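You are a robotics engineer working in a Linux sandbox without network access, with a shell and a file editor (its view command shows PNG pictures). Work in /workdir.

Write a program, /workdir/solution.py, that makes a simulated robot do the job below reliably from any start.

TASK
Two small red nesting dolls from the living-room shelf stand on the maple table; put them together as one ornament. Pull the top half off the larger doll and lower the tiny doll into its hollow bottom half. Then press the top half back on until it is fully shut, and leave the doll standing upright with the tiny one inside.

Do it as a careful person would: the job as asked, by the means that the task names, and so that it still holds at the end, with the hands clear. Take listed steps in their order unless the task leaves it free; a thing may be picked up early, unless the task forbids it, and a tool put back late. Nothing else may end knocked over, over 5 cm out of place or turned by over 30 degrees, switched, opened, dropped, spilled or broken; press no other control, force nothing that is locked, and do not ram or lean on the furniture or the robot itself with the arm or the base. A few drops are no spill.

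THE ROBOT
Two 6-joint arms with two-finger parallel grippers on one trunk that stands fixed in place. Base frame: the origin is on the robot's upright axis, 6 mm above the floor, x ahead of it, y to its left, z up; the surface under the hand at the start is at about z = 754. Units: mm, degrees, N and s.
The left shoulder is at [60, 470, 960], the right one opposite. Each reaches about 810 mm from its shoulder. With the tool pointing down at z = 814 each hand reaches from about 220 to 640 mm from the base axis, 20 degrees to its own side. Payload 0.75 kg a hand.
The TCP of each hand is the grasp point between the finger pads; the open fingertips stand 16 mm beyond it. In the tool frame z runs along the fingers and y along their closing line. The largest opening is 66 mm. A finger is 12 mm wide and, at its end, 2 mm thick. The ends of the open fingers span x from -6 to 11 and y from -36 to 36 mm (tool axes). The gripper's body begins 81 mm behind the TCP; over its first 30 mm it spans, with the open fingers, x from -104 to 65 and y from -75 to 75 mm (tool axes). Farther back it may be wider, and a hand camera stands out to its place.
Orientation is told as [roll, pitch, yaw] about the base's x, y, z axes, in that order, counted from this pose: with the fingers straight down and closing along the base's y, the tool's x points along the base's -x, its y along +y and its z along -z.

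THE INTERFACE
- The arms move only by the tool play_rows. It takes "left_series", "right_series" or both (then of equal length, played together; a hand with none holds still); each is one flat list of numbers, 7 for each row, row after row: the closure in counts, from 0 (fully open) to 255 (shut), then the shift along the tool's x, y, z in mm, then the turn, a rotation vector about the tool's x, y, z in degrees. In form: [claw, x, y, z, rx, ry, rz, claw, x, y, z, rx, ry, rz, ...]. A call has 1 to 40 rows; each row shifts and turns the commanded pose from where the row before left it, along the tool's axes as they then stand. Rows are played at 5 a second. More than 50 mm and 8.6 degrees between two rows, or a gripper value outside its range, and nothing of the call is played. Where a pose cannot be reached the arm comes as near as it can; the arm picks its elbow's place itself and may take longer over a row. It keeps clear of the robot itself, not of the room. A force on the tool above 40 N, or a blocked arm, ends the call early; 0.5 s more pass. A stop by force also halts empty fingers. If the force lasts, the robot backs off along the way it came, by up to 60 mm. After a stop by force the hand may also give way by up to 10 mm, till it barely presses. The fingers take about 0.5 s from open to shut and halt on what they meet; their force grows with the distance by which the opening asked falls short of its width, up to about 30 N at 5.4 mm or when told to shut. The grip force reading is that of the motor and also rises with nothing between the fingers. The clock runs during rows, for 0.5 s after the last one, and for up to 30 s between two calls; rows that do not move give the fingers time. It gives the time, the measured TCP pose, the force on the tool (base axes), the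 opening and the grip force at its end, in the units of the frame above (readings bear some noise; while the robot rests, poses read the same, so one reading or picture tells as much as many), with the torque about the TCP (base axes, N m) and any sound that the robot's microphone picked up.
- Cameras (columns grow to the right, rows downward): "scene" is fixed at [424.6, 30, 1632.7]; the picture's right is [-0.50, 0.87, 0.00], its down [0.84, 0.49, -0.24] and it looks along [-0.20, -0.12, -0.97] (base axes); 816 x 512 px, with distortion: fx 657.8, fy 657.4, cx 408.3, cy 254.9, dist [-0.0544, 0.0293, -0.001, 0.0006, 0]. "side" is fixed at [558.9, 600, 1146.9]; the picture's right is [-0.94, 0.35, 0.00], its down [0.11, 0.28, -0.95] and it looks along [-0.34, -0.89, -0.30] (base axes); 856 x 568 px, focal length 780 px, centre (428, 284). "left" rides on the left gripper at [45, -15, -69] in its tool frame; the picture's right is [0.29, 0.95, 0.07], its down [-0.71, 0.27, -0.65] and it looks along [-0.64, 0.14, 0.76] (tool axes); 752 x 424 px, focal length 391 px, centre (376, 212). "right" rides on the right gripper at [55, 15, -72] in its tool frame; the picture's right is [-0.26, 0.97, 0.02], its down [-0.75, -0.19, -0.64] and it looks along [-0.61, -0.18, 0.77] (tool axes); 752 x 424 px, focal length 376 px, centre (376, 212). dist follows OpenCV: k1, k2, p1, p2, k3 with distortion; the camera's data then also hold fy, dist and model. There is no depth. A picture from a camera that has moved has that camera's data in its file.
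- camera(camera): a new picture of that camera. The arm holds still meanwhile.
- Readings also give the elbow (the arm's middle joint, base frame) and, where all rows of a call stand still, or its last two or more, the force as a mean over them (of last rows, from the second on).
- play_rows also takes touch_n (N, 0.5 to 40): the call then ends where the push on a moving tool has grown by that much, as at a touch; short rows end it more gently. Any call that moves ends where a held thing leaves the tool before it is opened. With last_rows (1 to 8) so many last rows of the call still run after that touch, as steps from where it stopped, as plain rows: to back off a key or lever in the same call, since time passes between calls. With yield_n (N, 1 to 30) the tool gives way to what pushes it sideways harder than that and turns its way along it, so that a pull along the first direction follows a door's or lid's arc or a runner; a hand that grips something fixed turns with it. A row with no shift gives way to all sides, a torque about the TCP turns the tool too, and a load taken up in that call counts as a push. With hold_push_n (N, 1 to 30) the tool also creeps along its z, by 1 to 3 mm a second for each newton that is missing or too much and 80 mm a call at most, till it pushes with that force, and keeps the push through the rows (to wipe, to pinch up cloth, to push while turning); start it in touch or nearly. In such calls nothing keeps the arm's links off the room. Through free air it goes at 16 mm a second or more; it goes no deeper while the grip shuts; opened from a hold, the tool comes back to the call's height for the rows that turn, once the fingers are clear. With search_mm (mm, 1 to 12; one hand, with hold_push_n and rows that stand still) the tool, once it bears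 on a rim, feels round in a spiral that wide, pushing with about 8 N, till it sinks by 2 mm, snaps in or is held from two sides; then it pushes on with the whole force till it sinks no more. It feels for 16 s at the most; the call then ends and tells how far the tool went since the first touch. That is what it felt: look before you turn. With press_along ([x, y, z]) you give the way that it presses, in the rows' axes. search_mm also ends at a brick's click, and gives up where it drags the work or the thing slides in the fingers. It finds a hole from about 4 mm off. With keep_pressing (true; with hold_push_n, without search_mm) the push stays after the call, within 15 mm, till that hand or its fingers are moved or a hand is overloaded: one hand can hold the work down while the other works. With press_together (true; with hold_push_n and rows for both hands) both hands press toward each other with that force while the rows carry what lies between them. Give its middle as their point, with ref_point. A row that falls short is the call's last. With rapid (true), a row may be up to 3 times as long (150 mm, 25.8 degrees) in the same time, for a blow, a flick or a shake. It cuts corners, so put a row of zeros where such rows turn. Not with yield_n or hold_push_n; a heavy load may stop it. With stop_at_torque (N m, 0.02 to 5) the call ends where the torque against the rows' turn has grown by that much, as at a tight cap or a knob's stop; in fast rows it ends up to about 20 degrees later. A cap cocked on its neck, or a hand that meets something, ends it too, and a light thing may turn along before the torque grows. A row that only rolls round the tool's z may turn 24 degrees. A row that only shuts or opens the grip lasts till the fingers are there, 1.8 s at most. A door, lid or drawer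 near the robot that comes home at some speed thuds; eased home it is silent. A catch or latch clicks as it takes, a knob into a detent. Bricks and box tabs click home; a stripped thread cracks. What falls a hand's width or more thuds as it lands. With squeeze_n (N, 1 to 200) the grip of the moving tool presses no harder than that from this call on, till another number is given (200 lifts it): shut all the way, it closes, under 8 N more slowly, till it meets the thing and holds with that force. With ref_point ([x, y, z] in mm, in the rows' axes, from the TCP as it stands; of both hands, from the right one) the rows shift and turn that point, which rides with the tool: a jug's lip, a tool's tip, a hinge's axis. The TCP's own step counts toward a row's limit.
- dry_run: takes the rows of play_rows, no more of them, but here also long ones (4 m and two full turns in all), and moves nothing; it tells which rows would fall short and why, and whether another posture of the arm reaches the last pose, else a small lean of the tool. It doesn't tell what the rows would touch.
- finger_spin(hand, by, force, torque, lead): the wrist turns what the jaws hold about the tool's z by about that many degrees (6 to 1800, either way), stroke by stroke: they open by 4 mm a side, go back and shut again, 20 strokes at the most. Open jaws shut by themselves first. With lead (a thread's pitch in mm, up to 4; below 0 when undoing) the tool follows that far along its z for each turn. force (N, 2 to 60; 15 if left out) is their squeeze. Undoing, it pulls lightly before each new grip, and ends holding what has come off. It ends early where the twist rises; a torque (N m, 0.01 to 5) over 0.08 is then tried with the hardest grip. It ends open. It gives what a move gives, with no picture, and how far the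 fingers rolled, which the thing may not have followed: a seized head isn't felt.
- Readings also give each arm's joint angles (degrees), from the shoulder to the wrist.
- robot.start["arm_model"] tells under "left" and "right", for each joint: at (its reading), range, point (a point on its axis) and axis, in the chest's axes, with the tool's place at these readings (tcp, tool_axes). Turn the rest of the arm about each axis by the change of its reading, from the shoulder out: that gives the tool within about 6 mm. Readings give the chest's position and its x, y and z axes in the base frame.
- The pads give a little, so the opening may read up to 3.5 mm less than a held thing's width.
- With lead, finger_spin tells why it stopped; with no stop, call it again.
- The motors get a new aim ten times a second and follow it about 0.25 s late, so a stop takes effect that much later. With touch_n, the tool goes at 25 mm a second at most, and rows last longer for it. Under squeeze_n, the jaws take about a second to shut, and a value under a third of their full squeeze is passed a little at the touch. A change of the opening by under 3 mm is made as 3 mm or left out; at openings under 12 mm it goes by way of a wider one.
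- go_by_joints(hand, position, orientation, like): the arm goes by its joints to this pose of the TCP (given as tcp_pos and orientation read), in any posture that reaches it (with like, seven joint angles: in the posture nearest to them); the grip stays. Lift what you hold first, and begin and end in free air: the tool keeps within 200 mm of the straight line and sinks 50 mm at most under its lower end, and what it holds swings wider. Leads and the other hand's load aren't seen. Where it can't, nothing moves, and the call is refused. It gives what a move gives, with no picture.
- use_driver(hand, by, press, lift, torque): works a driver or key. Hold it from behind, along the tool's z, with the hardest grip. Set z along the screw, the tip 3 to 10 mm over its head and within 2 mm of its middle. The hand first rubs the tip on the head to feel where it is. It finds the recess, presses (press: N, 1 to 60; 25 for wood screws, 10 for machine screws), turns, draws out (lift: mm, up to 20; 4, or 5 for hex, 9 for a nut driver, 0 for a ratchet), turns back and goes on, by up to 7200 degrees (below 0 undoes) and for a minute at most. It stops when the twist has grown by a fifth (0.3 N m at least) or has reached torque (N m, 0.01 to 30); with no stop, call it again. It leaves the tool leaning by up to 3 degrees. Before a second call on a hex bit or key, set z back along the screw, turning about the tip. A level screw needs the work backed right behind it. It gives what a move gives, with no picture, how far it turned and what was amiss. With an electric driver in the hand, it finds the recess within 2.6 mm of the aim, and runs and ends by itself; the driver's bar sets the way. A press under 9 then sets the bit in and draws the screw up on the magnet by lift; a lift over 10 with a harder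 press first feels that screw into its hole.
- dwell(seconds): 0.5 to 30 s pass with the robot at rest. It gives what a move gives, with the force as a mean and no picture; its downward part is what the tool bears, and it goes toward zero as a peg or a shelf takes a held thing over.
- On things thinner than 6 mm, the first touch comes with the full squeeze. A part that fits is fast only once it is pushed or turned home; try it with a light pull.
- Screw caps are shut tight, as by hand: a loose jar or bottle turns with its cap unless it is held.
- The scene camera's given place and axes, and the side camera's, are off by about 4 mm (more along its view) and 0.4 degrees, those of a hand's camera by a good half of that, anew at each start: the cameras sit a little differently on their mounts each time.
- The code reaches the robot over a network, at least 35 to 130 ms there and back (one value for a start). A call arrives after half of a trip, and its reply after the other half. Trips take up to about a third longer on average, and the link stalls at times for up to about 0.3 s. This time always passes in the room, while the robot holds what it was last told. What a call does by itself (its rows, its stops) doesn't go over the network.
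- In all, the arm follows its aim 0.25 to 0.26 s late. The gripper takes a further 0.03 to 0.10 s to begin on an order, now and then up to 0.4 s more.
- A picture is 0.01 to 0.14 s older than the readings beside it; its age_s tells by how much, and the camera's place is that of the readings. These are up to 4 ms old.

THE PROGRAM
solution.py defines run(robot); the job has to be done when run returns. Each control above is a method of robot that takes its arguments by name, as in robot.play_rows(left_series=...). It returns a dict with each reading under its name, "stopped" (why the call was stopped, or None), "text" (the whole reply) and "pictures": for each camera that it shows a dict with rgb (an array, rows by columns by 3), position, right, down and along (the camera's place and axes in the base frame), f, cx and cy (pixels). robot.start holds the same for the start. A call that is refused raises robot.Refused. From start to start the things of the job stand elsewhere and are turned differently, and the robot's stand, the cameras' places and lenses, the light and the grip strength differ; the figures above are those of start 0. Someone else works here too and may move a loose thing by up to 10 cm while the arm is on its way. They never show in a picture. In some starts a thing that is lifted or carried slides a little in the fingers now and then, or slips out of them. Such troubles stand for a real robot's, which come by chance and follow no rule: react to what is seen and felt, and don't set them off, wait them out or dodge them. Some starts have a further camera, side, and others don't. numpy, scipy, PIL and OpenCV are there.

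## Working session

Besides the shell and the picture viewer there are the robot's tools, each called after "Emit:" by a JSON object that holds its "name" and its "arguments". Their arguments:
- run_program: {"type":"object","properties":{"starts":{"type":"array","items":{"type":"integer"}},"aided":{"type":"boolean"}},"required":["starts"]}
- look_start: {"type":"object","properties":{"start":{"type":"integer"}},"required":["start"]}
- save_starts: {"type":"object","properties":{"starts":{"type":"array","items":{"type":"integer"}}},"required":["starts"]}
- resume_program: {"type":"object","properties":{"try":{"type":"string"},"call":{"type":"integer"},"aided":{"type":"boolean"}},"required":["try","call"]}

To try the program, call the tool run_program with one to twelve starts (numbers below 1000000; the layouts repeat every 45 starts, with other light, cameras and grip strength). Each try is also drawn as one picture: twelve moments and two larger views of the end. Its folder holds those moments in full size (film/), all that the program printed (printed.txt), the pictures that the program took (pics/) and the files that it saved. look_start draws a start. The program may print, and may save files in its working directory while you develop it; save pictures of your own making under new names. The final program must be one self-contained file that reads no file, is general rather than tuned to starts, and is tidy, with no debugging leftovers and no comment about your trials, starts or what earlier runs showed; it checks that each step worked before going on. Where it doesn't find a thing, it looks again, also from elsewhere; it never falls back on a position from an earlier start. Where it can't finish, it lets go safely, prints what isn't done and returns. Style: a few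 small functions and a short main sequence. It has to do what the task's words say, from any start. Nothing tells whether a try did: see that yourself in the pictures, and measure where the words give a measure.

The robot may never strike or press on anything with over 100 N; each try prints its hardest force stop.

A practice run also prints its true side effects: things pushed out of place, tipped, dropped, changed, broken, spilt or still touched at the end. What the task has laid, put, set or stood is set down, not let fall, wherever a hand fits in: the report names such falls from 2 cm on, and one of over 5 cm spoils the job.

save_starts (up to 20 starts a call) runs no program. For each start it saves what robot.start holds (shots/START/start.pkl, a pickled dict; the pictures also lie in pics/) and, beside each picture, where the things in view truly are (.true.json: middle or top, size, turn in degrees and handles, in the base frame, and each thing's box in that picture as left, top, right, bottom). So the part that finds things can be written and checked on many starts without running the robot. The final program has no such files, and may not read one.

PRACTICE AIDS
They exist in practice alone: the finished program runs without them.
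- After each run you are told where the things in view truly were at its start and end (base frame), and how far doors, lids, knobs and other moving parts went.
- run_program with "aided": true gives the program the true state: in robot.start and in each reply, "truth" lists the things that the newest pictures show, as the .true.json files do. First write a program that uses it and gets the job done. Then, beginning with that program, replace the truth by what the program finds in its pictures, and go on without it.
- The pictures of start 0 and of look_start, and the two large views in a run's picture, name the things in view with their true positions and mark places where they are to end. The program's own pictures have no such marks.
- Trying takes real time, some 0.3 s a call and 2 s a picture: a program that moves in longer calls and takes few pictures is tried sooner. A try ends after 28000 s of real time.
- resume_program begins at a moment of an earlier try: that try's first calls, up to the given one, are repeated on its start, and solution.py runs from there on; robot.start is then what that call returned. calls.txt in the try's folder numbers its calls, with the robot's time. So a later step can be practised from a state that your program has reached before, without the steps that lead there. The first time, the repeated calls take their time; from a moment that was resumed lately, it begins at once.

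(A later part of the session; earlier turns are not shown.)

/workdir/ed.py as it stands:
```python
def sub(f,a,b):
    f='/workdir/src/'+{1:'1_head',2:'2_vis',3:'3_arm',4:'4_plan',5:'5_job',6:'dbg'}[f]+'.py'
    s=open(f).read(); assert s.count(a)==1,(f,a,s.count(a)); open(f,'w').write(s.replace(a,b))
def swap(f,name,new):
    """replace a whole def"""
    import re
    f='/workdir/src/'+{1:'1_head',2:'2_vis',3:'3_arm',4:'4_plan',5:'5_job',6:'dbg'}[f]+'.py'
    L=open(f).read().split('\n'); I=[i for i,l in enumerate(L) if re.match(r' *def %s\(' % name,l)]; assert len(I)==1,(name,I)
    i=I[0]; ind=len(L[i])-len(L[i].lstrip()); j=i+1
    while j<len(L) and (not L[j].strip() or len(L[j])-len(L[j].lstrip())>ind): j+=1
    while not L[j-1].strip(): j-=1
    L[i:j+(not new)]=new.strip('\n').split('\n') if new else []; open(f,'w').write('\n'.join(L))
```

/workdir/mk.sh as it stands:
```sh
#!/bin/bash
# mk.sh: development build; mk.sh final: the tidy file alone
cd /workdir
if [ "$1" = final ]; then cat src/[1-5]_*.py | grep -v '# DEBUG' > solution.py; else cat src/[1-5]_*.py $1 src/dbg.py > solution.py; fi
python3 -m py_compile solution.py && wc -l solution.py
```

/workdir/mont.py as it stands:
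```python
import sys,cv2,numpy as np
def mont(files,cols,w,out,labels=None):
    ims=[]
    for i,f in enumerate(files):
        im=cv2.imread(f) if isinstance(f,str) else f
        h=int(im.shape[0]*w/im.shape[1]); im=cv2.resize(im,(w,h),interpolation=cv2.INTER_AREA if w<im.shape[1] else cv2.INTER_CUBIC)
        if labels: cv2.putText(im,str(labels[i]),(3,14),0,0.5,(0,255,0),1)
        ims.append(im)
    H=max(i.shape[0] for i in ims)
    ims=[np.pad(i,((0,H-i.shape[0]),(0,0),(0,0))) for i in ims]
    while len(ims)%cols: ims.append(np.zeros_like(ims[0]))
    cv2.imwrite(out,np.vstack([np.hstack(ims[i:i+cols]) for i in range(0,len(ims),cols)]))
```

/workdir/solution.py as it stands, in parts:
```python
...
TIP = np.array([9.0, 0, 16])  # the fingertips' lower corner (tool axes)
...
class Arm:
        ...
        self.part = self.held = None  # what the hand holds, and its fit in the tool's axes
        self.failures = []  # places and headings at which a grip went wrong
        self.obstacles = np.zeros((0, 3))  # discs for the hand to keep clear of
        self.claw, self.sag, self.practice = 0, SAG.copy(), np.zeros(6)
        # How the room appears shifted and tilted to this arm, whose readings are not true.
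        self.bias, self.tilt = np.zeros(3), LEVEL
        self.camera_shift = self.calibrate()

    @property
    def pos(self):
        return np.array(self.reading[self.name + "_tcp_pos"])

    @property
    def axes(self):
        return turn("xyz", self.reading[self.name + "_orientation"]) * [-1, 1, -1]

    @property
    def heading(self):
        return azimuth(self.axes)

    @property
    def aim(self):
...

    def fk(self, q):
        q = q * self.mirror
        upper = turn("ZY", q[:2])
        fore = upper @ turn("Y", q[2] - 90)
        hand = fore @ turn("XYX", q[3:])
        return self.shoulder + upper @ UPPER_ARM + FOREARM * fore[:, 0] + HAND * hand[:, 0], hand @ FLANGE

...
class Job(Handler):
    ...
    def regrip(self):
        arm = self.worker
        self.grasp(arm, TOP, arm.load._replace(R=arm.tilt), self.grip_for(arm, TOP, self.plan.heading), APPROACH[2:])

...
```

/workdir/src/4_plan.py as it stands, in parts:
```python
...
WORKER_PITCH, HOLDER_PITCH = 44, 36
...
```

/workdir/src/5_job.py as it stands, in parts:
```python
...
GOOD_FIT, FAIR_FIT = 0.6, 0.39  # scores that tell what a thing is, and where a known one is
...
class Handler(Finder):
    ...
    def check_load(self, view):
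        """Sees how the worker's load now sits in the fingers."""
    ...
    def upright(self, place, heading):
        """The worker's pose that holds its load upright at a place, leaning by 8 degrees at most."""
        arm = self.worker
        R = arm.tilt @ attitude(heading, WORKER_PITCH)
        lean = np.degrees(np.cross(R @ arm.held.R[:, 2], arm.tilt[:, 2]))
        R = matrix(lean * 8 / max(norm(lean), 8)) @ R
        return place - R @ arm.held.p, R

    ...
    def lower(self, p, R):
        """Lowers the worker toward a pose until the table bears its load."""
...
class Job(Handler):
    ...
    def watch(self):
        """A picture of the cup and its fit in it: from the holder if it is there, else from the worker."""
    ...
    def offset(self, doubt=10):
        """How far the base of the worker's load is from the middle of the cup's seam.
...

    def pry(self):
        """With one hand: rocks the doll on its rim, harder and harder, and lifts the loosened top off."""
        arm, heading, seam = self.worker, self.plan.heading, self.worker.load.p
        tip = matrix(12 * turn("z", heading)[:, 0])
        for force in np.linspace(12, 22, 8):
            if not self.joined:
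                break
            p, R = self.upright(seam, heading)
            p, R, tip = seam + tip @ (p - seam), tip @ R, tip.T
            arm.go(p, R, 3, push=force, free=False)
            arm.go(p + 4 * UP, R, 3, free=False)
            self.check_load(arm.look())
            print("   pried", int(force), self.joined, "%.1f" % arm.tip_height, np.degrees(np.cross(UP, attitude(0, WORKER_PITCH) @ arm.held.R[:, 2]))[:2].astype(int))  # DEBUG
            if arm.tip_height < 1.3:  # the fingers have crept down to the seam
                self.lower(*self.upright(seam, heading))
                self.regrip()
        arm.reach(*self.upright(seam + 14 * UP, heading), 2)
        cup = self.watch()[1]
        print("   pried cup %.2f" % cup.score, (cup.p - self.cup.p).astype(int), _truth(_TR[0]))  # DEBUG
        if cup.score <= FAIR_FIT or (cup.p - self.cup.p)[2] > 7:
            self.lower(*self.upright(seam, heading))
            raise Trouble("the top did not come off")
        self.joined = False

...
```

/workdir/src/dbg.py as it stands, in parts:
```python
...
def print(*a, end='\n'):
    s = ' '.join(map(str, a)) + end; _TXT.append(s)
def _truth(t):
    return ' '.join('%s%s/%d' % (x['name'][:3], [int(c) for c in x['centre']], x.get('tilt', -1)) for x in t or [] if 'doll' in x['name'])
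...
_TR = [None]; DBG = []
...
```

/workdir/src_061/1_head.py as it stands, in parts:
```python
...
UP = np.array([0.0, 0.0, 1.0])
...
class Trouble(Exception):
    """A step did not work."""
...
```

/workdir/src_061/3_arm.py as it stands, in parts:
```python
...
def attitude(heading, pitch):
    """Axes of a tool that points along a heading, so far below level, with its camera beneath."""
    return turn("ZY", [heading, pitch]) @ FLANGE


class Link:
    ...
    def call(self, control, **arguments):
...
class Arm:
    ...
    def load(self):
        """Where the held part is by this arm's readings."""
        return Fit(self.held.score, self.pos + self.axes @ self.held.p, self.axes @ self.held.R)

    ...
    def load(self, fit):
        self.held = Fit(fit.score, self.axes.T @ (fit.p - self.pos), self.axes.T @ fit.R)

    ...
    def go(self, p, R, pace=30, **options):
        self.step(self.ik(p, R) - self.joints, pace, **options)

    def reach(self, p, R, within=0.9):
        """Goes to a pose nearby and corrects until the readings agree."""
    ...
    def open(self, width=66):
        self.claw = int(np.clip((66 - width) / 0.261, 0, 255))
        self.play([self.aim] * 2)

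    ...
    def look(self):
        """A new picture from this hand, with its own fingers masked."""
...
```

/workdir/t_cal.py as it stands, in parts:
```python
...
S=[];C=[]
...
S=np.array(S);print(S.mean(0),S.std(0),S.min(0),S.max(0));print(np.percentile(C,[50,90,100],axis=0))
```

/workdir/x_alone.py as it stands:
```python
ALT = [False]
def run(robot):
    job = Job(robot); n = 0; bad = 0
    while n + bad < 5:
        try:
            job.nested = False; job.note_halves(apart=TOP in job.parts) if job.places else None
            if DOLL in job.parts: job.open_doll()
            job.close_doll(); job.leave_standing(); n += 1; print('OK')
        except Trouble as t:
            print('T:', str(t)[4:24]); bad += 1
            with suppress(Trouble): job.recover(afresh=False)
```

```bash
cd /workdir && cat > e.py <<'EOF'
from ed import *
swap(5,'pry','''
    def pry(self):
        """With one hand: eases the fingertips down onto the cup's rim, where they hold it back as the
        top is pulled."""
        arm, heading, seam = self.worker, self.plan.heading, self.worker.load.p
        for force in range(16, 28):
            if not self.joined or arm.tip_height < -0.5:
                break
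            p, R = self.upright(seam, heading)
            arm.go(p, R, 3, push=force, free=False)
            self.link.call("dwell", seconds=1.5)
            arm.go(p + 4 * UP, R, 10, free=False)
            self.check_load(arm.look())
            print("   pried", int(force), self.joined, "%.1f" % arm.tip_height, np.degrees(np.cross(UP, attitude(0, WORKER_PITCH) @ arm.held.R[:, 2]))[:2].astype(int))  # DEBUG
        arm.reach(*self.upright(seam + 14 * UP, heading), 2)
        cup = self.watch()[1]
        print("   pried cup %.2f" % cup.score, (cup.p - self.cup.p).astype(int), _truth(_TR[0]))  # DEBUG
        if cup.score <= FAIR_FIT or (cup.p - self.cup.p)[2] > 7:
            self.lower(*self.upright(seam, heading))
            raise Trouble("the top did not come off")
        self.joined = False
''')
EOF
python3 e.py; sed -i 's/n + bad < 5/n + bad < 3/' x_alone.py; ./mk.sh x_alone.py
```

```text
1380 solution.py
```

Emit:
{"name": "run_program", "arguments": {"starts": [21,78,66,123], "aided": true}}

```text
start 21: the program ran to its end; ended at 442 s after 337 calls; force stops 0; side effects: none; picture: runs/072_start21/film.png
truly, at the start (base frame, mm): second smallest nesting doll middle [524.0, -723.0, 777.0], turned 52.0 degrees; smallest nesting doll middle [461.0, -798.0, 781.0], turned 155.0 degrees; top of the second smallest nesting doll middle [524.0, -723.0, 805.0], turned 52.0 degrees
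truly, at the end (base frame, mm): second smallest nesting doll middle [513.0, -715.0, 777.0], turned 49.0 degrees; smallest nesting doll middle [461.0, -798.0, 781.0], turned 155.0 degrees
pop 54.7; OK; pop 208.8; snap 284.6; OK; pop 341.6; snap 421.6; OK

start 78: the program ran to its end; ended at 269 s after 181 calls; force stops 0; side effects: nesting doll was pushed out of place; picture: runs/072_start78/film.png
truly, at the start (base frame, mm): second smallest nesting doll middle [573.0, -672.0, 778.0], turned 48.0 degrees; smallest nesting doll middle [570.0, -616.0, 782.0], turned 149.0 degrees; top of the second smallest nesting doll middle [573.0, -672.0, 806.0], turned 48.0 degrees
truly, at the end (base frame, mm): second smallest nesting doll middle [634.0, -639.0, 778.0], turned 172.0 degrees; smallest nesting doll middle [570.0, -616.0, 782.0], turned 149.0 degrees
T: ped in row 3 (right ; pop 93.8; T: ped in row 7 (right ; T: right hand has no go

start 66: the program ran to its end; ended at 269 s after 188 calls; force stops 0; side effects: nesting doll tipped; nesting doll was pushed out of place; picture: runs/072_start66/film.png
truly, at the start (base frame, mm): second smallest nesting doll middle [524.0, -723.0, 777.0], turned 52.0 degrees; smallest nesting doll middle [461.0, -798.0, 781.0], turned 155.0 degrees
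truly, at the end (base frame, mm): second smallest nesting doll middle [579.0, -710.0, 777.0], turned 163.0 degrees; smallest nesting doll middle [461.0, -798.0, 781.0], turned 155.0 degrees
pop 56.8; T: e is no table under ; T: her hand sees the to; T: her hand sees the to

start 123: the program ran to its end; ended at 273 s after 195 calls; force stops 1, the hardest at 40 N; side effects: nesting doll tipped; nesting doll was pushed out of place; picture: runs/072_start123/film.png
truly, at the start (base frame, mm): second smallest nesting doll middle [573.0, -672.0, 778.0], turned 48.0 degrees; smallest nesting doll middle [570.0, -616.0, 782.0], turned 149.0 degrees; top of the second smallest nesting doll middle [573.0, -672.0, 806.0], turned 48.0 degrees
truly, at the end (base frame, mm): second smallest nesting doll middle [604.0, -686.0, 782.0], turned 68.0 degrees; smallest nesting doll middle [625.0, -618.0, 782.0], turned 124.0 degrees
pop 57.9; snap 140.6; OK; T: ped in row 6 (right ; T: top half has slid in
```

```bash
cd /workdir && ./P 72
```

```text
== 072_start123
 16 - 1.6 [1 1]; 17 POP -0.1 [2 1]; cup 0.74 [-2 2 0] sec[570,-669,778]/0; p 15;OK
 16 - 1.0 [0 1];T: ped in row 6 (right ; 16 - 0.7 [0 2];T: top half has slid in;
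== 072_start21/
 16 - 2.6 [0 2]; 17 POP 1.2 [0 2]; cup 0.71 [-1 0 0] sec[522,-722,777]/0; p 15; lifted 7.1 sec[518,-720,785]/0;OK
 16 - 2.4 [0 2]; 17 POP 1.0 [0 2]; cup 0.74 [-1 1 0] sec[519,-717,777]/0; p 15;OK
 16 - 2.1 [0 1]; 17 POP 0.9 [0 0]; cup 0.72 [-2 0 0] sec[513,-716,777]/0; p 15;OK

== 072_start66/
 16 - 2.3 [0 2]; 17 POP 0.7 [0 3]; cup 0.39 [0 0 0] sec[579,-710,777]/180;T: e is no table under ;T: her hand sees the to;T: her hand sees the to;
== 072_start78/
T: ped in row 3 (right ; 16 POP 0.6 [0 1]; cup 0.85 [0 0 0] sec[634,-639,778]/0;T: ped in row 7 (right ;T: right hand has no go;
```

```bash
cd /workdir && ./L 72.78 '> pry' 6; ./L 72.66 '> pry' 16; awk '/> pry/{n++} n>=2' runs/072_start123/log.txt | head -9 | sed 's/lead \[[^]]*\]//; s/  */ /g';  awk '/> pry/{n++} n>=3' runs/072_start123/log.txt | head -10 | sed 's/lead \[[^]]*\]//; s/  */ /g'; grep -B4 'ped in row 7' runs/072_start78/log.txt | sed 's/lead \[[^]]*\]//; s/  */ /g'; grep -h -o 'stopped[^;]*' runs/072*/calls.txt | head
```

```text
 > pry
 . r 42.4 [544.0 -679.9 779.2] w 0.0 F [3 -1 1]
T: ped in row 3 (right 
 > recover
 . l 43.4 [288.9 -17.9 975.3] w 66.0 F [2 -4 3]
 . l 45.8 [289.0 -18.5 1011.0] w 66.0 F [-14 28 -11]
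 > pry
 . r 48.5 [515.7 -713.3 804.6] w 32.2 F [10 -5 22]
 . r 51.7 [515.1 -713.8 812.4] w 32.2 F [8 -8 -9]
 . pic 13 sec[524,-718,784]/1 sma[461,-798,781]/0 top[524,-718,812]/1
 . fit top half 0.74 [518.0 -714.0 792.6] moved [0.0 0.2 0.2] tilt [-2.7 2.5] H 59.9
 . held [12.1 0.7 15.9] [-0.1 2.3] 32.2
 pried 16 True 2.3 [0 2]
 . r 53.6 [512.8 -711.2 803.0] w 32.4 F [-6 3 31]
 HEARD pop 56.8
 . r 56.8 [515.8 -714.0 812.2] w 32.2 F [-3 1 -7]
 . pic 14 sec[523,-719,785]/1 sma[461,-798,781]/0 top[524,-719,814]/1
 . fit top half 0.84 [517.9 -714.0 794.2] moved [-1.3 0.1 1.7] tilt [-2.9 2.7] H 59.9
 . held [11.8 0.8 13.8] [-0.5 3.8] 32.2
 pried 17 False 0.7 [0 3]
 . r 58.0 [517.8 -715.3 822.3] w 32.2 F [13 -8 -9]
 . r 58.9 [516.6 -714.5 819.3] w 32.2 F [6 -6 -4]
 > pry
 . r 183.5 [ 552.8 -672.6 803.9] w 31.9 F [13 -6 12]
 . r 186.9 [ 552.1 -670.7 811.2] w 31.9 F [ 8 -6 -10]
 . pic 39 sec[569, -664, 784]/1 sma[570, -616, 782]/0 top[569, -664, 812]/1
 . fit top half 0.84 [ 556.9 -669.6 792.7] moved [0.7 0.2 0.4] tilt [0.2 1.8] H 59.1
 . held [ 9.9 0.6 16.4] [0.1 1.6] 31.9
 pried 16 True 1.0 [0 1]
 . r 189.3 [ 549.7 -669.2 804.1] w 31.9 F [-3 2 3]
T: ped in row 6 (right 
 > pry
 . r 239.2 [ 550.6 -668.6 804.0] w 31.9 F [ 8 -6 10]
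 . r 242.4 [ 551.0 -668.8 807.0] w 31.9 F [ 4 -3 -10]
 . pic 47 sec[567, -662, 780]/1 sma[625, -618, 782]/0 top[567, -662, 808]/1
 . fit top half 0.84 [ 555.2 -667.9 788.7] moved [ 0.1 -0.2 0.3] tilt [0.6 2.6] H 59.1
 . held [10.2 0.4 15.7] [0.5 2.6] 31.9
 pried 16 True 0.7 [0 2]
 . r 244.3 [ 549.4 -666.3 799.3] w 32.7 F [-3 1 28]
 . r 248.3 [ 551.7 -668.8 808.6] w 31.9 F [ 10 -5 -11]
 . pic 48 sec[573, -662, 800]/3 sma[625, -618, 782]/0 top[572, -662, 828]/3
 took H 59.4 w 31.4 bias [-16.0 -15.2 -0.2]
 > bring 24
 > carry [ 588.5 -664.6 759.8] 15 46.8
 . r 141.1 [ 595.3 -732.8 827.8] w 0.0 F [-5 5 1]
T: ped in row 7 (right 
```

```bash
cd /workdir && sed 's/lead \[[^]]*\]//; s/  */ /g' runs/072_start78/log.txt | grep -B9 -m1 '> pry'; head -c 600 runs/072_start78/calls.txt; python3 ov.py 72.66@13,14,15 
```

```text
 . pic 12 sec[573, -673, 778]/0 sma[570, -616, 782]/0 top[573, -673, 806]/0
 . fit larger doll 0.84 [ 563.7 -680.4 760.2] moved [ 0.6 -0.5 0.2] tilt [-0.4 1.0] H 59.4
 . r 39.6 [ 559.2 -680.1 807.8] w 32.3 F [13 -9 -3]
 light larger doll -1.0
 . r 40.6 [ 558.7 -680.1 808.1] w 31.7 F [ 8 -4 -2]
 took H 59.4 w 31.7 bias [-23.1 -11.2 0.2]
 . pic 13 sec[572, -673, 778]/0 sma[570, -616, 782]/0 top[572, -673, 806]/0
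 . fit top half 0.72 [ 562.5 -679.4 787.0] moved [-1.6 0.8 0.1] tilt [-0.6 1.8] H 59.4
 . held [12.0 0.0 17.8] [-0.3 0.4] 31.7
 > pry
1 0.2 s camera
2 1.6 s play_rows
3 6.1 s play_rows
4 6.2 s camera
5 7.6 s play_rows
6 9.7 s play_rows
7 9.8 s camera
8 12.8 s play_rows
9 12.8 s camera
10 14.3 s play_rows
11 15.2 s play_rows
12 15.3 s camera
13 17.7 s play_rows
14 18.9 s play_rows
15 18.9 s camera
16 20.1 s play_rows
17 21.1 s play_rows
18 22.0 s play_rows
19 22.1 s camera
20 24.3 s play_rows
21 25.5 s play_rows
22 25.5 s camera
23 26.7 s play_rows
24 27.6 s play_rows
25 28.6 s play_rows
26 29.5 s play_rows
27 30.5 s play_rows
28 31.4 s play_rows
29 31.5 s camera
30 33.8 s play_rows
31 34.7 s play_rows
32 34.7 s camera
33 35.
```

View /workdir/pics/m.png

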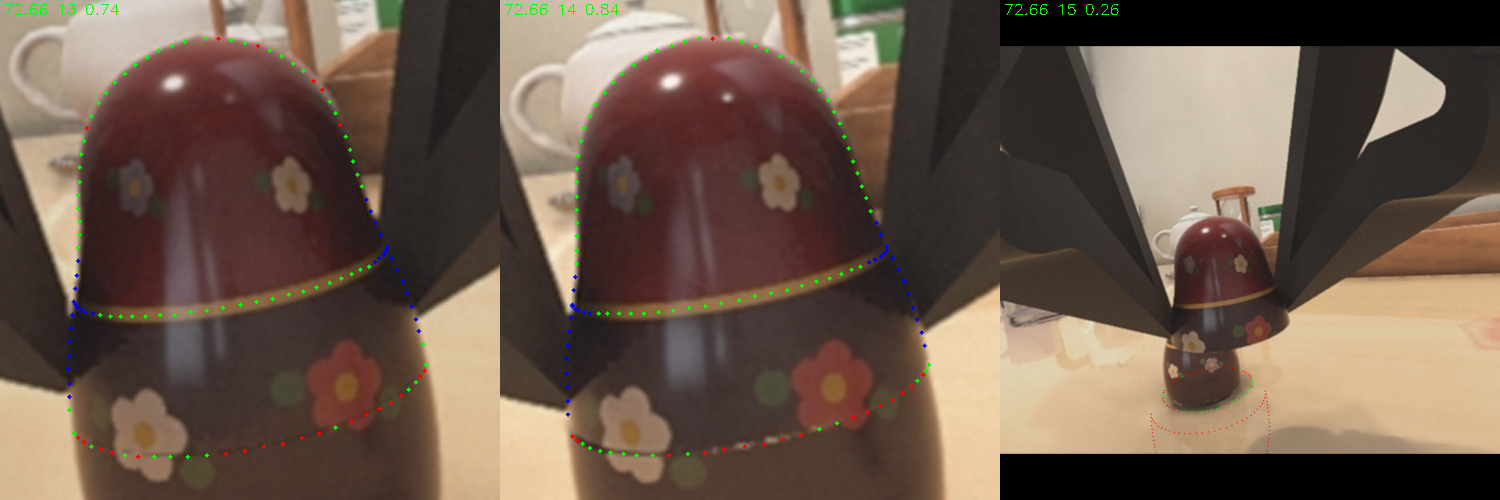

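```bash
cd /workdir && cat > e.py <<'EOF'
from ed import *
swap(5,'pry','''
    def pry(self):
        """With one hand: eases the fingertips down onto the cup's rim, where they hold the cup back
        as the top is pulled. It lifts only a little at a time, since the cup may cling and then fall."""
        arm, seam, gap = self.worker, self.worker.load.p, 0
        for force in np.linspace(11, 22, 18):
            p, R = self.upright(seam, self.plan.heading)
            if self.joined:
                arm.go(p, R, 3, push=force, free=False)
            arm.go(p + (gap + 1.5) * UP, R, free=False)
            gap = max(self.offset()[2], 0)
            print("   pried", int(force), self.joined, "%.1f g%.1f" % (arm.tip_height, gap), _truth(_TR[0]).split("]")[0][-2:])  # DEBUG
            if gap > 4:
                self.joined = False
                return
            if self.joined and arm.tip_height < -0.7:
                break
        arm.go(p, R, 3, free=False)
        raise Trouble("the top did not come off")
''')
EOF
python3 e.py; ./mk.sh x_alone.py
```

```text
1378 solution.py
```

Emit:
{"name": "run_program", "arguments": {"starts": [21,78,66,123,33,111], "aided": true}}

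```text
start 21: the program ran to its end; ended at 403 s after 310 calls; force stops 1, the hardest at 40 N; side effects: none; picture: runs/073_start21/film.png
truly, at the start (base frame, mm): second smallest nesting doll middle [524.0, -723.0, 777.0], turned 52.0 degrees; smallest nesting doll middle [461.0, -798.0, 781.0], turned 155.0 degrees; top of the second smallest nesting doll middle [524.0, -723.0, 805.0], turned 52.0 degrees
truly, at the end (base frame, mm): second smallest nesting doll middle [516.0, -720.0, 777.0], turned 43.0 degrees; smallest nesting doll middle [461.0, -798.0, 781.0], turned 155.0 degrees
T: ped in row 3 (right ; pop 161.8; snap 246.5; OK; pop 300.9; snap 381.9; OK

start 78: the program ran to its end; ended at 286 s after 227 calls; force stops 0; side effects: none; picture: runs/073_start78/film.png
truly, at the start (base frame, mm): second smallest nesting doll middle [573.0, -672.0, 778.0], turned 48.0 degrees; smallest nesting doll middle [570.0, -616.0, 782.0], turned 149.0 degrees; top of the second smallest nesting doll middle [573.0, -672.0, 806.0], turned 48.0 degrees
truly, at the end (base frame, mm): second smallest nesting doll middle [577.0, -675.0, 778.0], turned 56.0 degrees; smallest nesting doll middle [570.0, -616.0, 782.0], turned 149.0 degrees
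pop 62.2; T: ped in row 6 (right ; snap 206.4; OK; T: top did not come off

start 66: the program ran to its end; ended at 217 s after 171 calls; force stops 0; side effects: none; picture: runs/073_start66/film.png
truly, at the start (base frame, mm): second smallest nesting doll middle [524.0, -723.0, 777.0], turned 52.0 degrees; smallest nesting doll middle [461.0, -798.0, 781.0], turned 155.0 degrees
truly, at the end (base frame, mm): second smallest nesting doll middle [520.0, -721.0, 777.0], turned 51.0 degrees; smallest nesting doll middle [461.0, -798.0, 781.0], turned 155.0 degrees
T: top did not come off; T: top did not come off; T: top did not come off

start 123: the program ran to its end; ended at 425 s after 335 calls; force stops 1, the hardest at 40 N; side effects: none; picture: runs/073_start123/film.png
truly, at the start (base frame, mm): second smallest nesting doll middle [573.0, -672.0, 778.0], turned 48.0 degrees; smallest nesting doll middle [570.0, -616.0, 782.0], turned 149.0 degrees; top of the second smallest nesting doll middle [573.0, -672.0, 806.0], turned 48.0 degrees
truly, at the end (base frame, mm): second smallest nesting doll middle [572.0, -675.0, 778.0], turned 51.0 degrees; smallest nesting doll middle [570.0, -616.0, 782.0], turned 149.0 degrees
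pop 74.2; snap 164.0; OK; T: ped in row 3 (right ; pop 326.6; snap 404.7; OK

start 33: the program ran to its end; ended at 376 s after 298 calls; force stops 0; side effects: none; picture: runs/073_start33/film.png
truly, at the start (base frame, mm): second smallest nesting doll middle [573.0, -672.0, 778.0], turned 48.0 degrees; smallest nesting doll middle [570.0, -616.0, 782.0], turned 149.0 degrees; poetry book middle [457.0, -1043.0, 796.0], turned 58.0 degrees; travel book middle [457.0, -1044.0, 775.0], turned 71.0 degrees
truly, at the end (base frame, mm): second smallest nesting doll middle [579.0, -685.0, 778.0], turned 42.0 degrees; smallest nesting doll middle [570.0, -616.0, 782.0], turned 149.0 degrees
pop 81.8; snap 154.4; OK; T: top did not come off; pop 282.3; snap 356.3; OK

start 111: the program ran to its end; ended at 396 s after 332 calls; force stops 0; side effects: none; picture: runs/073_start111/film.png
truly, at the start (base frame, mm): second smallest nesting doll middle [524.0, -723.0, 777.0], turned 52.0 degrees; smallest nesting doll middle [461.0, -798.0, 781.0], turned 155.0 degrees
truly, at the end (base frame, mm): second smallest nesting doll middle [512.0, -726.0, 777.0], turned 124.0 degrees; smallest nesting doll middle [461.0, -798.0, 781.0], turned 155.0 degrees
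pop 52.7; snap 132.6; OK; T: top did not come off; pop 254.0; snap 376.9; OK
```

```bash
cd /workdir && ./P 73
```

```text
== 073_start111
 11 - 2.8 g0.0 81; 11 - 2.9 g0.1 85; 12 - 1.6 g0.0 84; 12 POP 1.4 g7.0 77; p 15;OK
 11 - 4.0 g0.0 81; 11 - 3.1 g0.0 81; 12 - 2.3 g0.0 82; 12 - 1.5 g0.0 84; 13 - 0.5 g0.0 82; 14 - -1.4 g0.0 82;T: top did not come off; 11 - 2.9 g0.0 81; 11 - 2.6 g0.0 82; 12 - 2.1 g0.0 78; 12 - 2.2 g0.0 80; 13 - 1.7 g0.0 79; 14 POP 1.6 g3.8 77; 14 POP 1.8 g4.9 77; p 15; lifted -0.4 sec[511,-725,777]/0; p 16;OK

== 073_start123
 11 - 3.3 g0.0 78; 11 - 3.4 g0.0 82; 12 - 2.7 g0.0 82; 12 - 1.6 g0.0 85; 13 - 0.9 g0.0 83; 14 - 1.5 g0.0 82; 14 - 1.7 g0.0 82; 15 - 1.2 g0.0 83; 16 POP 1.0 g1.4 78; 16 POP 0.7 g3.2 78; 17 POP 1.1 g5.3 78; p 15;OK
 11 - 2.1 g0.0 81; 11 - 2.1 g0.0 82; 12 - 2.1 g0.0 80; 12 - 1.2 g0.0 83; 13 - 1.2 g0.0 81; 14 - 0.9 g0.0 81; 14 - -0.1 g0.0 81; 15 - 1.2 g0.0 82; 16 - 1.0 g0.0 86;T: ped in row 3 (right ; 11 - 3.2 g0.0 78; 11 - 3.4 g0.0 80; 12 - 3.2 g0.0 78; 12 - 3.1 g0.0 80; 13 - 2.7 g0.0 85; 14 - 2.0 g0.0 85; 14 - 1.4 g0.0 84; 15 - 1.1 g0.0 84; 16 - 1.2 g0.0 81; 16 - 1.1 g0.0 83; 17 - 0.8 g0.0 80; 18 - 1.3 g0.0 82; 18 - 1.1 g0.0 84; 19 POP 0.6 g4.7 78; p 15;OK

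== 073_start21/
 11 - 2.2 g0.0 81; 11 - 0.8 g0.0 82; 12 - 1.2 g0.0 82; 12 - 1.0 g0.0 82; 13 - 1.2 g0.0 81; 14 - 0.8 g0.0 82;T: ped in row 3 (right ; 11 - 2.3 g0.0 81; 11 - 2.0 g0.0 81; 12 - 1.4 g0.0 80; 12 - 1.2 g0.0 80; 13 - 1.6 g0.0 80; 14 - 1.0 g0.0 81; 14 - 1.3 g0.0 82; 15 POP 0.6 g3.6 77; 16 POP 0.8 g7.8 77; p 15;OK
 11 POP 1.4 g5.3 77; p 15;OK

== 073_start33/
 11 - 1.4 g0.0 82; 11 - 1.8 g0.0 80; 12 - 1.5 g0.0 83; 12 - 1.2 g0.0 83; 13 - 1.1 g0.0 80; 14 - 1.3 g0.0 84; 14 - 1.3 g0.0 83; 15 - 1.3 g0.0 86; 16 - 1.6 g0.0 83; 16 - 1.1 g0.0 87; 17 - 1.5 g0.0 84; 18 POP 0.2 g6.3 79; p 15;OK
 11 - 2.6 g0.0 80; 11 - 2.4 g0.0 84; 12 - 2.4 g0.0 83; 12 - 1.9 g0.0 84; 13 - 1.3 g0.0 86; 14 - -0.4 g0.0 83; 14 - -2.6 g0.0 86;T: top did not come off; 11 - 2.1 g0.0 78; 11 - 2.1 g0.0 80; 12 - 2.3 g0.0 81; 12 - 1.6 g0.0 82; 13 - 1.5 g0.0 85; 14 POP 0.8 g4.5 78; p 15;OK

== 073_start66/
 11 - 3.6 g0.0 83; 11 - 2.7 g0.1 84; 12 - 1.4 g0.0 84; 12 - -0.7 g0.0 85;T: top did not come off; 11 - 2.1 g0.0 81; 11 - 0.9 g0.0 83; 12 - -0.7 g0.0 83;T: top did not come off; 11 - 2.4 g0.0 80; 11 - 1.7 g0.0 81; 12 - -0.4 g0.0 82; 12 - -2.7 g0.0 79;T: top did not come off;
== 073_start78/
 11 - 3.2 g0.1 80; 11 - 0.8 g0.3 80; 12 - 0.8 g0.0 81; 12 - 0.3 g0.0 81; 13 POP 0.4 g3.2 78; 14 POP 0.4 g6.2 78;T: ped in row 6 (right ; p 15;OK
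 11 - 0.4 g0.0 80; 11 - -9.6 g0.0 90;T: top did not come off;
```

```bash
cd /workdir && cat > t_pry.py <<'EOF'
import re,glob,sys,numpy as np
for f in sorted(sum((glob.glob(f'runs/0{r}_*/log.txt') for r in sys.argv[1:]),[])):
    T=open(f).read()
    for blk in T.split(' > pry')[1:]:
        blk=re.split(r'\n > |\n   survey',blk)[0]
        H=np.array([[float(x) for x in re.findall(r'-?\d+\.\d',l)] for l in re.findall(r'held (.*)',blk)])
        if not len(H): continue
        d=(H[:,0]-9)*.695-(H[:,2]-16)*.719
        F=[int(x) for x in re.findall(r'F \[ *-?\d+ +-?\d+ +(-?\d+)\]',blk)]
        print(f[5:17],'POP ' if 'pop' in blk else 'stop' if 'ped in' in blk else 'past','depth %.1f->%.1f'%(np.median(d[:3]),np.median(d[-3:])),'lean',H[-2 if len(H)>1 else 0,3:5],'w',H[0,5],H[-1,5],'F',[x for x in F if x>5])
EOF
python3 t_pry.py 72 73
```

```text
072_start123 POP  depth 1.7->1.7 lean [1.8 1.5] w 31.9 31.9 F [23, 33]
072_start123 stop depth 0.3->0.3 lean [0.1 1.6] w 31.9 31.9 F [12]
072_start123 past depth 1.0->1.0 lean [0.5 2.6] w 31.9 31.9 F [10, 28]
072_start21/ POP  depth 3.2->3.2 lean [0.  2.1] w 32.0 32.0 F [24, 31]
072_start21/ POP  depth 3.2->3.2 lean [-0.6  2.4] w 32.0 32.0 F [20, 30]
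072_start21/ POP  depth 2.8->2.8 lean [-0.3  1. ] w 32.2 32.0 F [29, 32]
072_start66/ POP  depth 2.9->2.9 lean [-0.1  2.3] w 32.2 32.2 F [22, 31, 6, 7, 7, 8, 7, 7, 6]
072_start78/ POP  depth 3.3->3.3 lean [0.8 1.5] w 32.0 32.0 F [11]
073_start111 POP  depth 2.5->3.1 lean [1.6 5.9] w 32.4 32.4 F [20, 20, 22, 24]
073_start111 past depth 5.5->7.7 lean [0.5 7.5] w 31.6 31.6 F [20, 22, 23, 25, 26, 26, 6]
073_start111 POP  depth 2.6->2.4 lean [1.5 6.9] w 32.4 32.4 F [21, 25, 24, 23, 24, 24]
073_start123 POP  depth 3.3->3.8 lean [ 1.4 10. ] w 31.5 31.9 F [10, 19, 23, 25, 26, 26, 26, 29, 30]
073_start123 stop depth 1.0->-1.8 lean [0.6 8.1] w 31.5 31.5 F [16, 22, 23, 20, 26, 25, 22, 25]
073_start123 POP  depth 1.2->-1.4 lean [1.  9.6] w 31.5 31.2 F [22, 23, 24, 24, 26, 22, 29, 22, 11, 27, 12, 31, 32]
073_start21/ stop depth 3.1->3.2 lean [-0.1  7.8] w 32.4 32.0 F [15, 23, 23, 25, 24, 28]
073_start21/ POP  depth 0.8->-0.4 lean [0.9 8. ] w 32.4 32.4 F [20, 24, 24, 26, 25, 27, 25, 29]
073_start21/ POP  depth -0.4->-0.4 lean [-2.   1.8] w 32.0 32.0 F [20]
073_start33/ POP  depth 2.5->2.9 lean [2.1 9.6] w 31.9 31.9 F [19, 22, 24, 24, 18, 25, 24, 29, 28, 28, 30]
073_start33/ past depth 1.9->2.7 lean [4.3 7.4] w 31.9 32.2 F [20, 19, 22, 26, 27, 23]
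073_start33/ POP  depth 2.2->2.1 lean [1.4 6.1] w 31.6 31.9 F [21, 19, 19, 24, 27]
073_start66/ past depth 4.6->6.4 lean [-0.3  4.5] w 31.7 31.7 F [19, 19, 24, 24, 6]
073_start66/ past depth 4.9->4.9 lean [-1.2  3.8] w 32.2 32.2 F [19, 21, 24, 7]
073_start66/ past depth 4.1->7.4 lean [0.2 5.4] w 32.2 31.7 F [20, 21, 26, 24]
073_start78/ POP  depth 1.9->3.7 lean [3.3 3.9] w 32.3 32.3 F [14, 19, 23, 23, 23]
073_start78/ past depth 0.1->0.1 lean [0.2 1.8] w 32.3 32.7 F [15, 12]
```

```bash
cd /workdir && cat > e.py <<'EOF'
from ed import *
swap(5,'pry','''
    def pry(self):
        """With one hand: eases the fingertips down onto the cup's rim, where they hold the cup back
        as the top is pulled. It lifts only a little at a time, since the cup may cling and then fall."""
        arm = self.worker
        for _ in range(3):
            print("   pried depth %.1f" % arm.tip_depth)  # DEBUG
            if 1.2 < arm.tip_depth < 3.6:
                break
            self.regrip()
            self.check_load(arm.look())
        seam, gap = arm.load.p, 0
        for force in np.linspace(12, 22, 16):
            p, R = self.upright(seam, self.plan.heading)
            if self.joined:
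                for push in (0, force):
                    arm.go(p - 2 * UP, R, 3, push=push, free=False)
            arm.go(p + (gap + 1.5) * UP, R, free=False)
            gap = max(self.offset()[2], 0)
            print("   pried", int(force), self.joined, "%.1f g%d" % (arm.tip_height, gap))  # DEBUG
            if gap > 4:
                self.joined = False
                return
            if self.joined and arm.tip_height < -0.7:
                break
        arm.go(p, R, 3, free=False)
        raise Trouble("the top did not come off")
''')
sub(3,'''    def fk(self, q):''','''    @property
    def tip_depth(self):
        """How far the fingertips reach beyond the held part's axis."""
        return np.cross(self.held.R[:, 2], TIP - self.held.p)[1]

    def fk(self, q):''')
EOF
python3 e.py; ./mk.sh x_alone.py; python3 -c "
import solution as S, numpy as np
R=S.attitude(0,44).T
print(np.cross(R[:,2],S.TIP-np.array([12,0,15.]))[1],(12-9)*.695+.719)"
```

```text
1391 solution.py
2.803314911715643 2.804
```

Emit:
{"name": "run_program", "arguments": {"starts": [21,78,66,123,156,168], "aided": true}}

```text
start 21: the program ran to its end; ended at 376 s after 302 calls; force stops 0; side effects: none; picture: runs/074_start21/film.png
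truly, at the start (base frame, mm): second smallest nesting doll middle [524.0, -723.0, 777.0], turned 52.0 degrees; smallest nesting doll middle [461.0, -798.0, 781.0], turned 155.0 degrees; top of the second smallest nesting doll middle [524.0, -723.0, 805.0], turned 52.0 degrees
truly, at the end (base frame, mm): second smallest nesting doll middle [522.0, -725.0, 777.0], turned 46.0 degrees; smallest nesting doll middle [461.0, -798.0, 781.0], turned 155.0 degrees
T: top did not come off; T: top did not come off; T: top did not come off

start 78: the program ran to its end; ended at 267 s after 195 calls; force stops 0; side effects: none; picture: runs/074_start78/film.png
truly, at the start (base frame, mm): second smallest nesting doll middle [573.0, -672.0, 778.0], turned 48.0 degrees; smallest nesting doll middle [570.0, -616.0, 782.0], turned 149.0 degrees; top of the second smallest nesting doll middle [573.0, -672.0, 806.0], turned 48.0 degrees
truly, at the end (base frame, mm): second smallest nesting doll middle [573.0, -673.0, 778.0], turned 50.0 degrees; smallest nesting doll middle [570.0, -616.0, 782.0], turned 149.0 degrees
pop 49.0; T: ped in row 4 (right ; T: top half had fallen ; snap 247.7; OK

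start 66: the program ran to its end; ended at 515 s after 452 calls; force stops 0; side effects: none; picture: runs/074_start66/film.png
truly, at the start (base frame, mm): second smallest nesting doll middle [524.0, -723.0, 777.0], turned 52.0 degrees; smallest nesting doll middle [461.0, -798.0, 781.0], turned 155.0 degrees
truly, at the end (base frame, mm): second smallest nesting doll middle [520.0, -726.0, 777.0], turned 42.0 degrees; smallest nesting doll middle [461.0, -798.0, 781.0], turned 155.0 degrees
pop 97.3; snap 180.6; OK; pop 283.1; snap 389.9; OK; T: top did not come off

start 123: the program ran to its end; ended at 382 s after 288 calls; force stops 0; side effects: none; picture: runs/074_start123/film.png
truly, at the start (base frame, mm): second smallest nesting doll middle [573.0, -672.0, 778.0], turned 48.0 degrees; smallest nesting doll middle [570.0, -616.0, 782.0], turned 149.0 degrees; top of the second smallest nesting doll middle [573.0, -672.0, 806.0], turned 48.0 degrees
truly, at the end (base frame, mm): second smallest nesting doll middle [576.0, -669.0, 778.0], turned 46.0 degrees; smallest nesting doll middle [570.0, -616.0, 782.0], turned 149.0 degrees
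T: top did not come off; pop 247.2; T: top did not come off; T: right camera does no

start 156: the program ran to its end; ended at 494 s after 411 calls; force stops 0; side effects: nesting doll was pushed out of place; picture: runs/074_start156/film.png
truly, at the start (base frame, mm): second smallest nesting doll middle [524.0, -723.0, 777.0], turned 52.0 degrees; smallest nesting doll middle [461.0, -798.0, 781.0], turned 155.0 degrees; niche light switch rocker middle [705.0, 612.0, 1125.0], turned to 7.0 degrees (shut -7.0, open 7.0); poetry book middle [429.0, -1021.0, 795.0], turned 82.0 degrees; travel book middle [429.0, -1021.0, 774.0], turned 94.0 degrees; top of the second smallest nesting doll middle [524.0, -723.0, 805.0], turned 52.0 degrees
truly, at the end (base frame, mm): second smallest nesting doll middle [483.0, -648.0, 777.0], turned 43.0 degrees; smallest nesting doll middle [461.0, -798.0, 781.0], turned 155.0 degrees; top of the second smallest nesting doll middle [483.0, -648.0, 805.0], turned 42.0 degrees
truly, parts that move: niche light switch rocker turns from -7 (shut) to 7 (open) degrees: 7 at the start, 7 to 7 on the way, 7 at the end
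T: top did not come off; pop 214.1; T: top half could not b; T: her hand sees the to

start 168: the program ran to its end; ended at 341 s after 291 calls; force stops 0; side effects: none; picture: runs/074_start168/film.png
truly, at the start (base frame, mm): second smallest nesting doll middle [573.0, -672.0, 778.0], turned 48.0 degrees; smallest nesting doll middle [570.0, -616.0, 782.0], turned 149.0 degrees; top of the second smallest nesting doll middle [573.0, -672.0, 806.0], turned 48.0 degrees
truly, at the end (base frame, mm): second smallest nesting doll middle [588.0, -672.0, 778.0], turned 45.0 degrees; smallest nesting doll middle [570.0, -616.0, 782.0], turned 149.0 degrees
T: top did not come off; pop 201.4; snap 202.4; T: top did not come off; T: top did not come off
```

```bash
cd /workdir && ./P 74 | sed 's/ - / /g; s/ g0//g'; python3 t_pry.py 74
```

```text
== 074_start123
 depth 4.1; depth 2.6; 12 3.3; 12 2.9; 13 2.8; 14 3.2; 14 3.4; 15 3.3; 16 3.2; 16 3.0; 17 3.1; 18 2.9; 18 2.7; 19 2.6; 20 2.1; 20 2.1; 21 2.1; 22 1.2;T: top did not come off; depth 1.4; 12 1.9; 12 1.8; 13 2.1; 14 2.1; 14 1.3; 15 1.6; 16 1.5; 16 1.1; 17 1.7; 18 1.4; 18 1.7; 19 1.6; 20 1.4; 20 1.3; 21 0.8; 22 POP 0.9 g1;T: top did not come off;T: right camera does no;
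== 074_start156
 depth 3.1; 12 4.6 g1; 12 4.4 g1; 13 4.2; 14 4.4; 14 4.6; 15 4.0 g1; 16 4.1; 16 3.9; 17 4.0 g1; 18 3.9 g1; 18 4.0 g1; 19 3.7 g1; 20 3.5; 20 2.3; 21 2.5; 22 1.8 g1;T: top did not come off; depth 2.3; 12 2.8; 12 3.1; 13 2.5; 14 2.5; 14 1.9; 15 2.2; 16 2.1; 16 1.9; 17 1.7; 18 1.3; 18 POP 1.2 g4; p 15; lifted -0.4 sec[521,-727,785]/1;T: top half could not b;T: her hand sees the to;
== 074_start168
 depth 0.8; depth 1.7; 12 3.7; 12 4.0; 13 3.6; 14 3.5; 14 3.7; 15 3.8; 16 3.5; 16 3.8; 17 3.6; 18 3.8; 18 4.0; 19 3.8; 20 3.9; 20 3.5; 21 3.5; 22 3.3;T: top did not come off; depth 1.9; 12 2.5; 12 2.5; 13 2.6; 14 2.7; 14 2.5; 15 2.5; 16 1.3; 16 0.9; 17 0.6; 18 0.5; 18 -0.7; 19 -2.4;T: top did not come off; depth 3.2; 12 4.1; 12 4.4; 13 4.5; 14 4.6; 14 4.7; 15 3.9; 16 4.6; 16 4.7; 17 4.5; 18 4.5; 18 4.8; 19 5.0; 20 4.7; 20 4.9; 21 4.0; 22 4.5;T: top did not come off;
== 074_start21/
 depth 2.4; 12 1.6; 12 1.3; 13 1.7; 14 1.6; 14 1.6; 15 1.6; 16 1.9; 16 1.3; 17 1.7; 18 1.0; 18 1.6; 19 1.6; 20 1.6; 20 1.6; 21 1.6; 22 1.7;T: top did not come off; depth 1.7; 12 3.3; 12 2.9; 13 2.0; 14 3.1; 14 3.0; 15 2.6; 16 3.0; 16 2.6; 17 2.6; 18 2.6; 18 2.6; 19 2.2; 20 2.1; 20 2.7; 21 2.0; 22 2.1;T: top did not come off; depth 2.4; 12 2.3; 12 2.3; 13 2.3; 14 2.6; 14 2.7; 15 2.3; 16 2.1; 16 2.2; 17 2.5; 18 2.8; 18 2.6; 19 2.4; 20 2.0; 20 2.5; 21 2.1; 22 1.6;T: top did not come off;
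== 074_start66/
 depth 1.9; 12 2.9; 12 2.4; 13 2.3; 14 2.3; 14 2.1; 15 2.0; 16 1.9; 16 2.1; 17 1.9; 18 2.1; 18 1.8; 19 2.0; 20 1.8; 20 POP 1.3 g7; p 15;OK
 depth 2.3; 12 3.2; 12 2.9; 13 2.8; 14 2.8; 14 3.1; 15 3.2; 16 3.1; 16 3.1; 17 2.8; 18 2.6; 18 2.9; 19 2.6; 20 2.3; 20 1.8; 21 1.3; 22 POP 1.0 g5; p 15;OK
 depth 3.5; 12 4.1; 12 4.1; 13 4.0; 14 4.3; 14 4.1; 15 4.1; 16 4.0; 16 4.0; 17 3.8; 18 3.3; 18 2.9; 19 2.7; 20 2.7; 20 2.0; 21 2.1; 22 1.6;T: top did not come off;
== 074_start78/
 depth 2.1; 12 2.1; 12 1.8; 13 0.7; 14 POP 0.5 g1; 14 POP 0.7 g3; 15 POP 0.3 g5;T: ped in row 4 (right ;T: top half had fallen ; p 15;OK

074_start123 past depth 2.5->1.6 lean [0.2 6.1] w 31.5 31.9 F [18, 6, 22, 11, 6, 22, 8, 6, 19, 6, 10, 6, 20, 7, 20, 7, 27, 6, 11, 7, 14, 8, 26, 6, 17, 6, 16, 6, 32, 7]
074_start123 POP  depth 1.5->2.4 lean [1.3 3.9] w 31.5 31.9 F [6, 18, 7, 24, 7, 21, 7, 7, 9, 18, 7, 8, 7, 12, 7, 27, 7, 23, 6, 25, 8, 23, 8, 13, 8, 13, 7, 14, 7, 14, 6, 19, 8]
074_start156 past depth 3.3->3.4 lean [0.9 8.8] w 31.8 32.1 F [15, 20, 21, 6, 15, 6, 22, 20, 14, 6, 27, 9, 26, 23, 8, 24, 6, 12, 31, 7, 27, 8, 28, 8, 18]
074_start156 POP  depth 2.6->1.4 lean [2.9 7. ] w 32.1 32.1 F [6, 7, 6, 9, 7, 13, 6, 14, 10, 12, 6, 12, 7, 26, 17, 8, 29]
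074_start168 past depth 2.0->3.3 lean [-0.   2.4] w 31.6 31.3 F [6, 6, 6, 7, 6, 6, 7, 8, 7, 8, 10, 10, 21, 6, 12, 11, 6, 11, 7, 12, 19, 7, 14, 6, 22]
074_start168 POP  depth 1.3->-4.5 lean [0.8 2. ] w 31.9 31.1 F [6, 19, 7, 7, 8, 22, 6, 8, 6, 9, 8, 9, 7, 21, 6, 11, 8, 25, 23, 6, 20, 6, 19]
074_start168 past depth 3.8->4.3 lean [0.  8.6] w 31.3 31.3 F [6, 6, 6, 6, 10, 18, 6, 16, 17, 6, 11, 8, 11, 6, 12, 6, 15, 6, 14, 8, 13, 7, 14, 7, 16, 6, 15, 9, 19, 6]
074_start21/ past depth 2.5->3.3 lean [0.1 9.3] w 32.4 32.2 F [6, 21, 6, 21, 7, 23, 8, 20, 7, 24, 7, 23, 6, 26, 8, 25, 7, 28, 6, 29, 8, 29, 9, 31, 8, 20, 11, 34, 7, 35, 7, 35]
074_start21/ past depth 1.6->2.1 lean [2.6 8.7] w 32.2 32.2 F [6, 18, 6, 21, 9, 23, 8, 22, 6, 11, 9, 24, 9, 27, 7, 19, 8, 12, 8, 30, 8, 28, 10, 21, 8, 36, 10, 26, 10, 15, 10, 35, 9]
074_start21/ past depth 2.2->3.5 lean [0.8 9. ] w 32.0 32.2 F [8, 22, 10, 27, 8, 22, 8, 24, 7, 24, 7, 27, 8, 26, 9, 26, 9, 26, 8, 30, 11, 28, 10, 34, 9, 34, 11, 34, 9, 33, 6, 34, 9]
074_start66/ POP  depth 1.1->0.9 lean [2.4 8.7] w 32.2 32.2 F [6, 17, 16, 6, 19, 18, 26, 15, 24, 9, 6, 26, 16, 7, 12, 9, 26, 8, 27, 8, 34]
074_start66/ POP  depth 2.6->1.1 lean [1.5 8.4] w 31.5 32.0 F [7, 21, 23, 6, 20, 7, 9, 6, 11, 7, 10, 7, 29, 10, 9, 21, 9, 28, 6, 22, 9, 31, 9, 32, 8, 30, 10, 30, 28]
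074_start66/ past depth 3.8->2.7 lean [1.1 9.2] w 31.3 32.0 F [14, 6, 7, 6, 10, 23, 6, 8, 6, 9, 8, 25, 8, 8, 8, 10, 10, 27, 10, 27, 8, 32, 7, 16, 8, 32, 7, 16, 8, 16, 7]
074_start78/ POP  depth 2.5->3.6 lean [2.3 2.3] w 32.0 32.0 F [8, 20, 6, 23, 8, 24, 7, 25]
```

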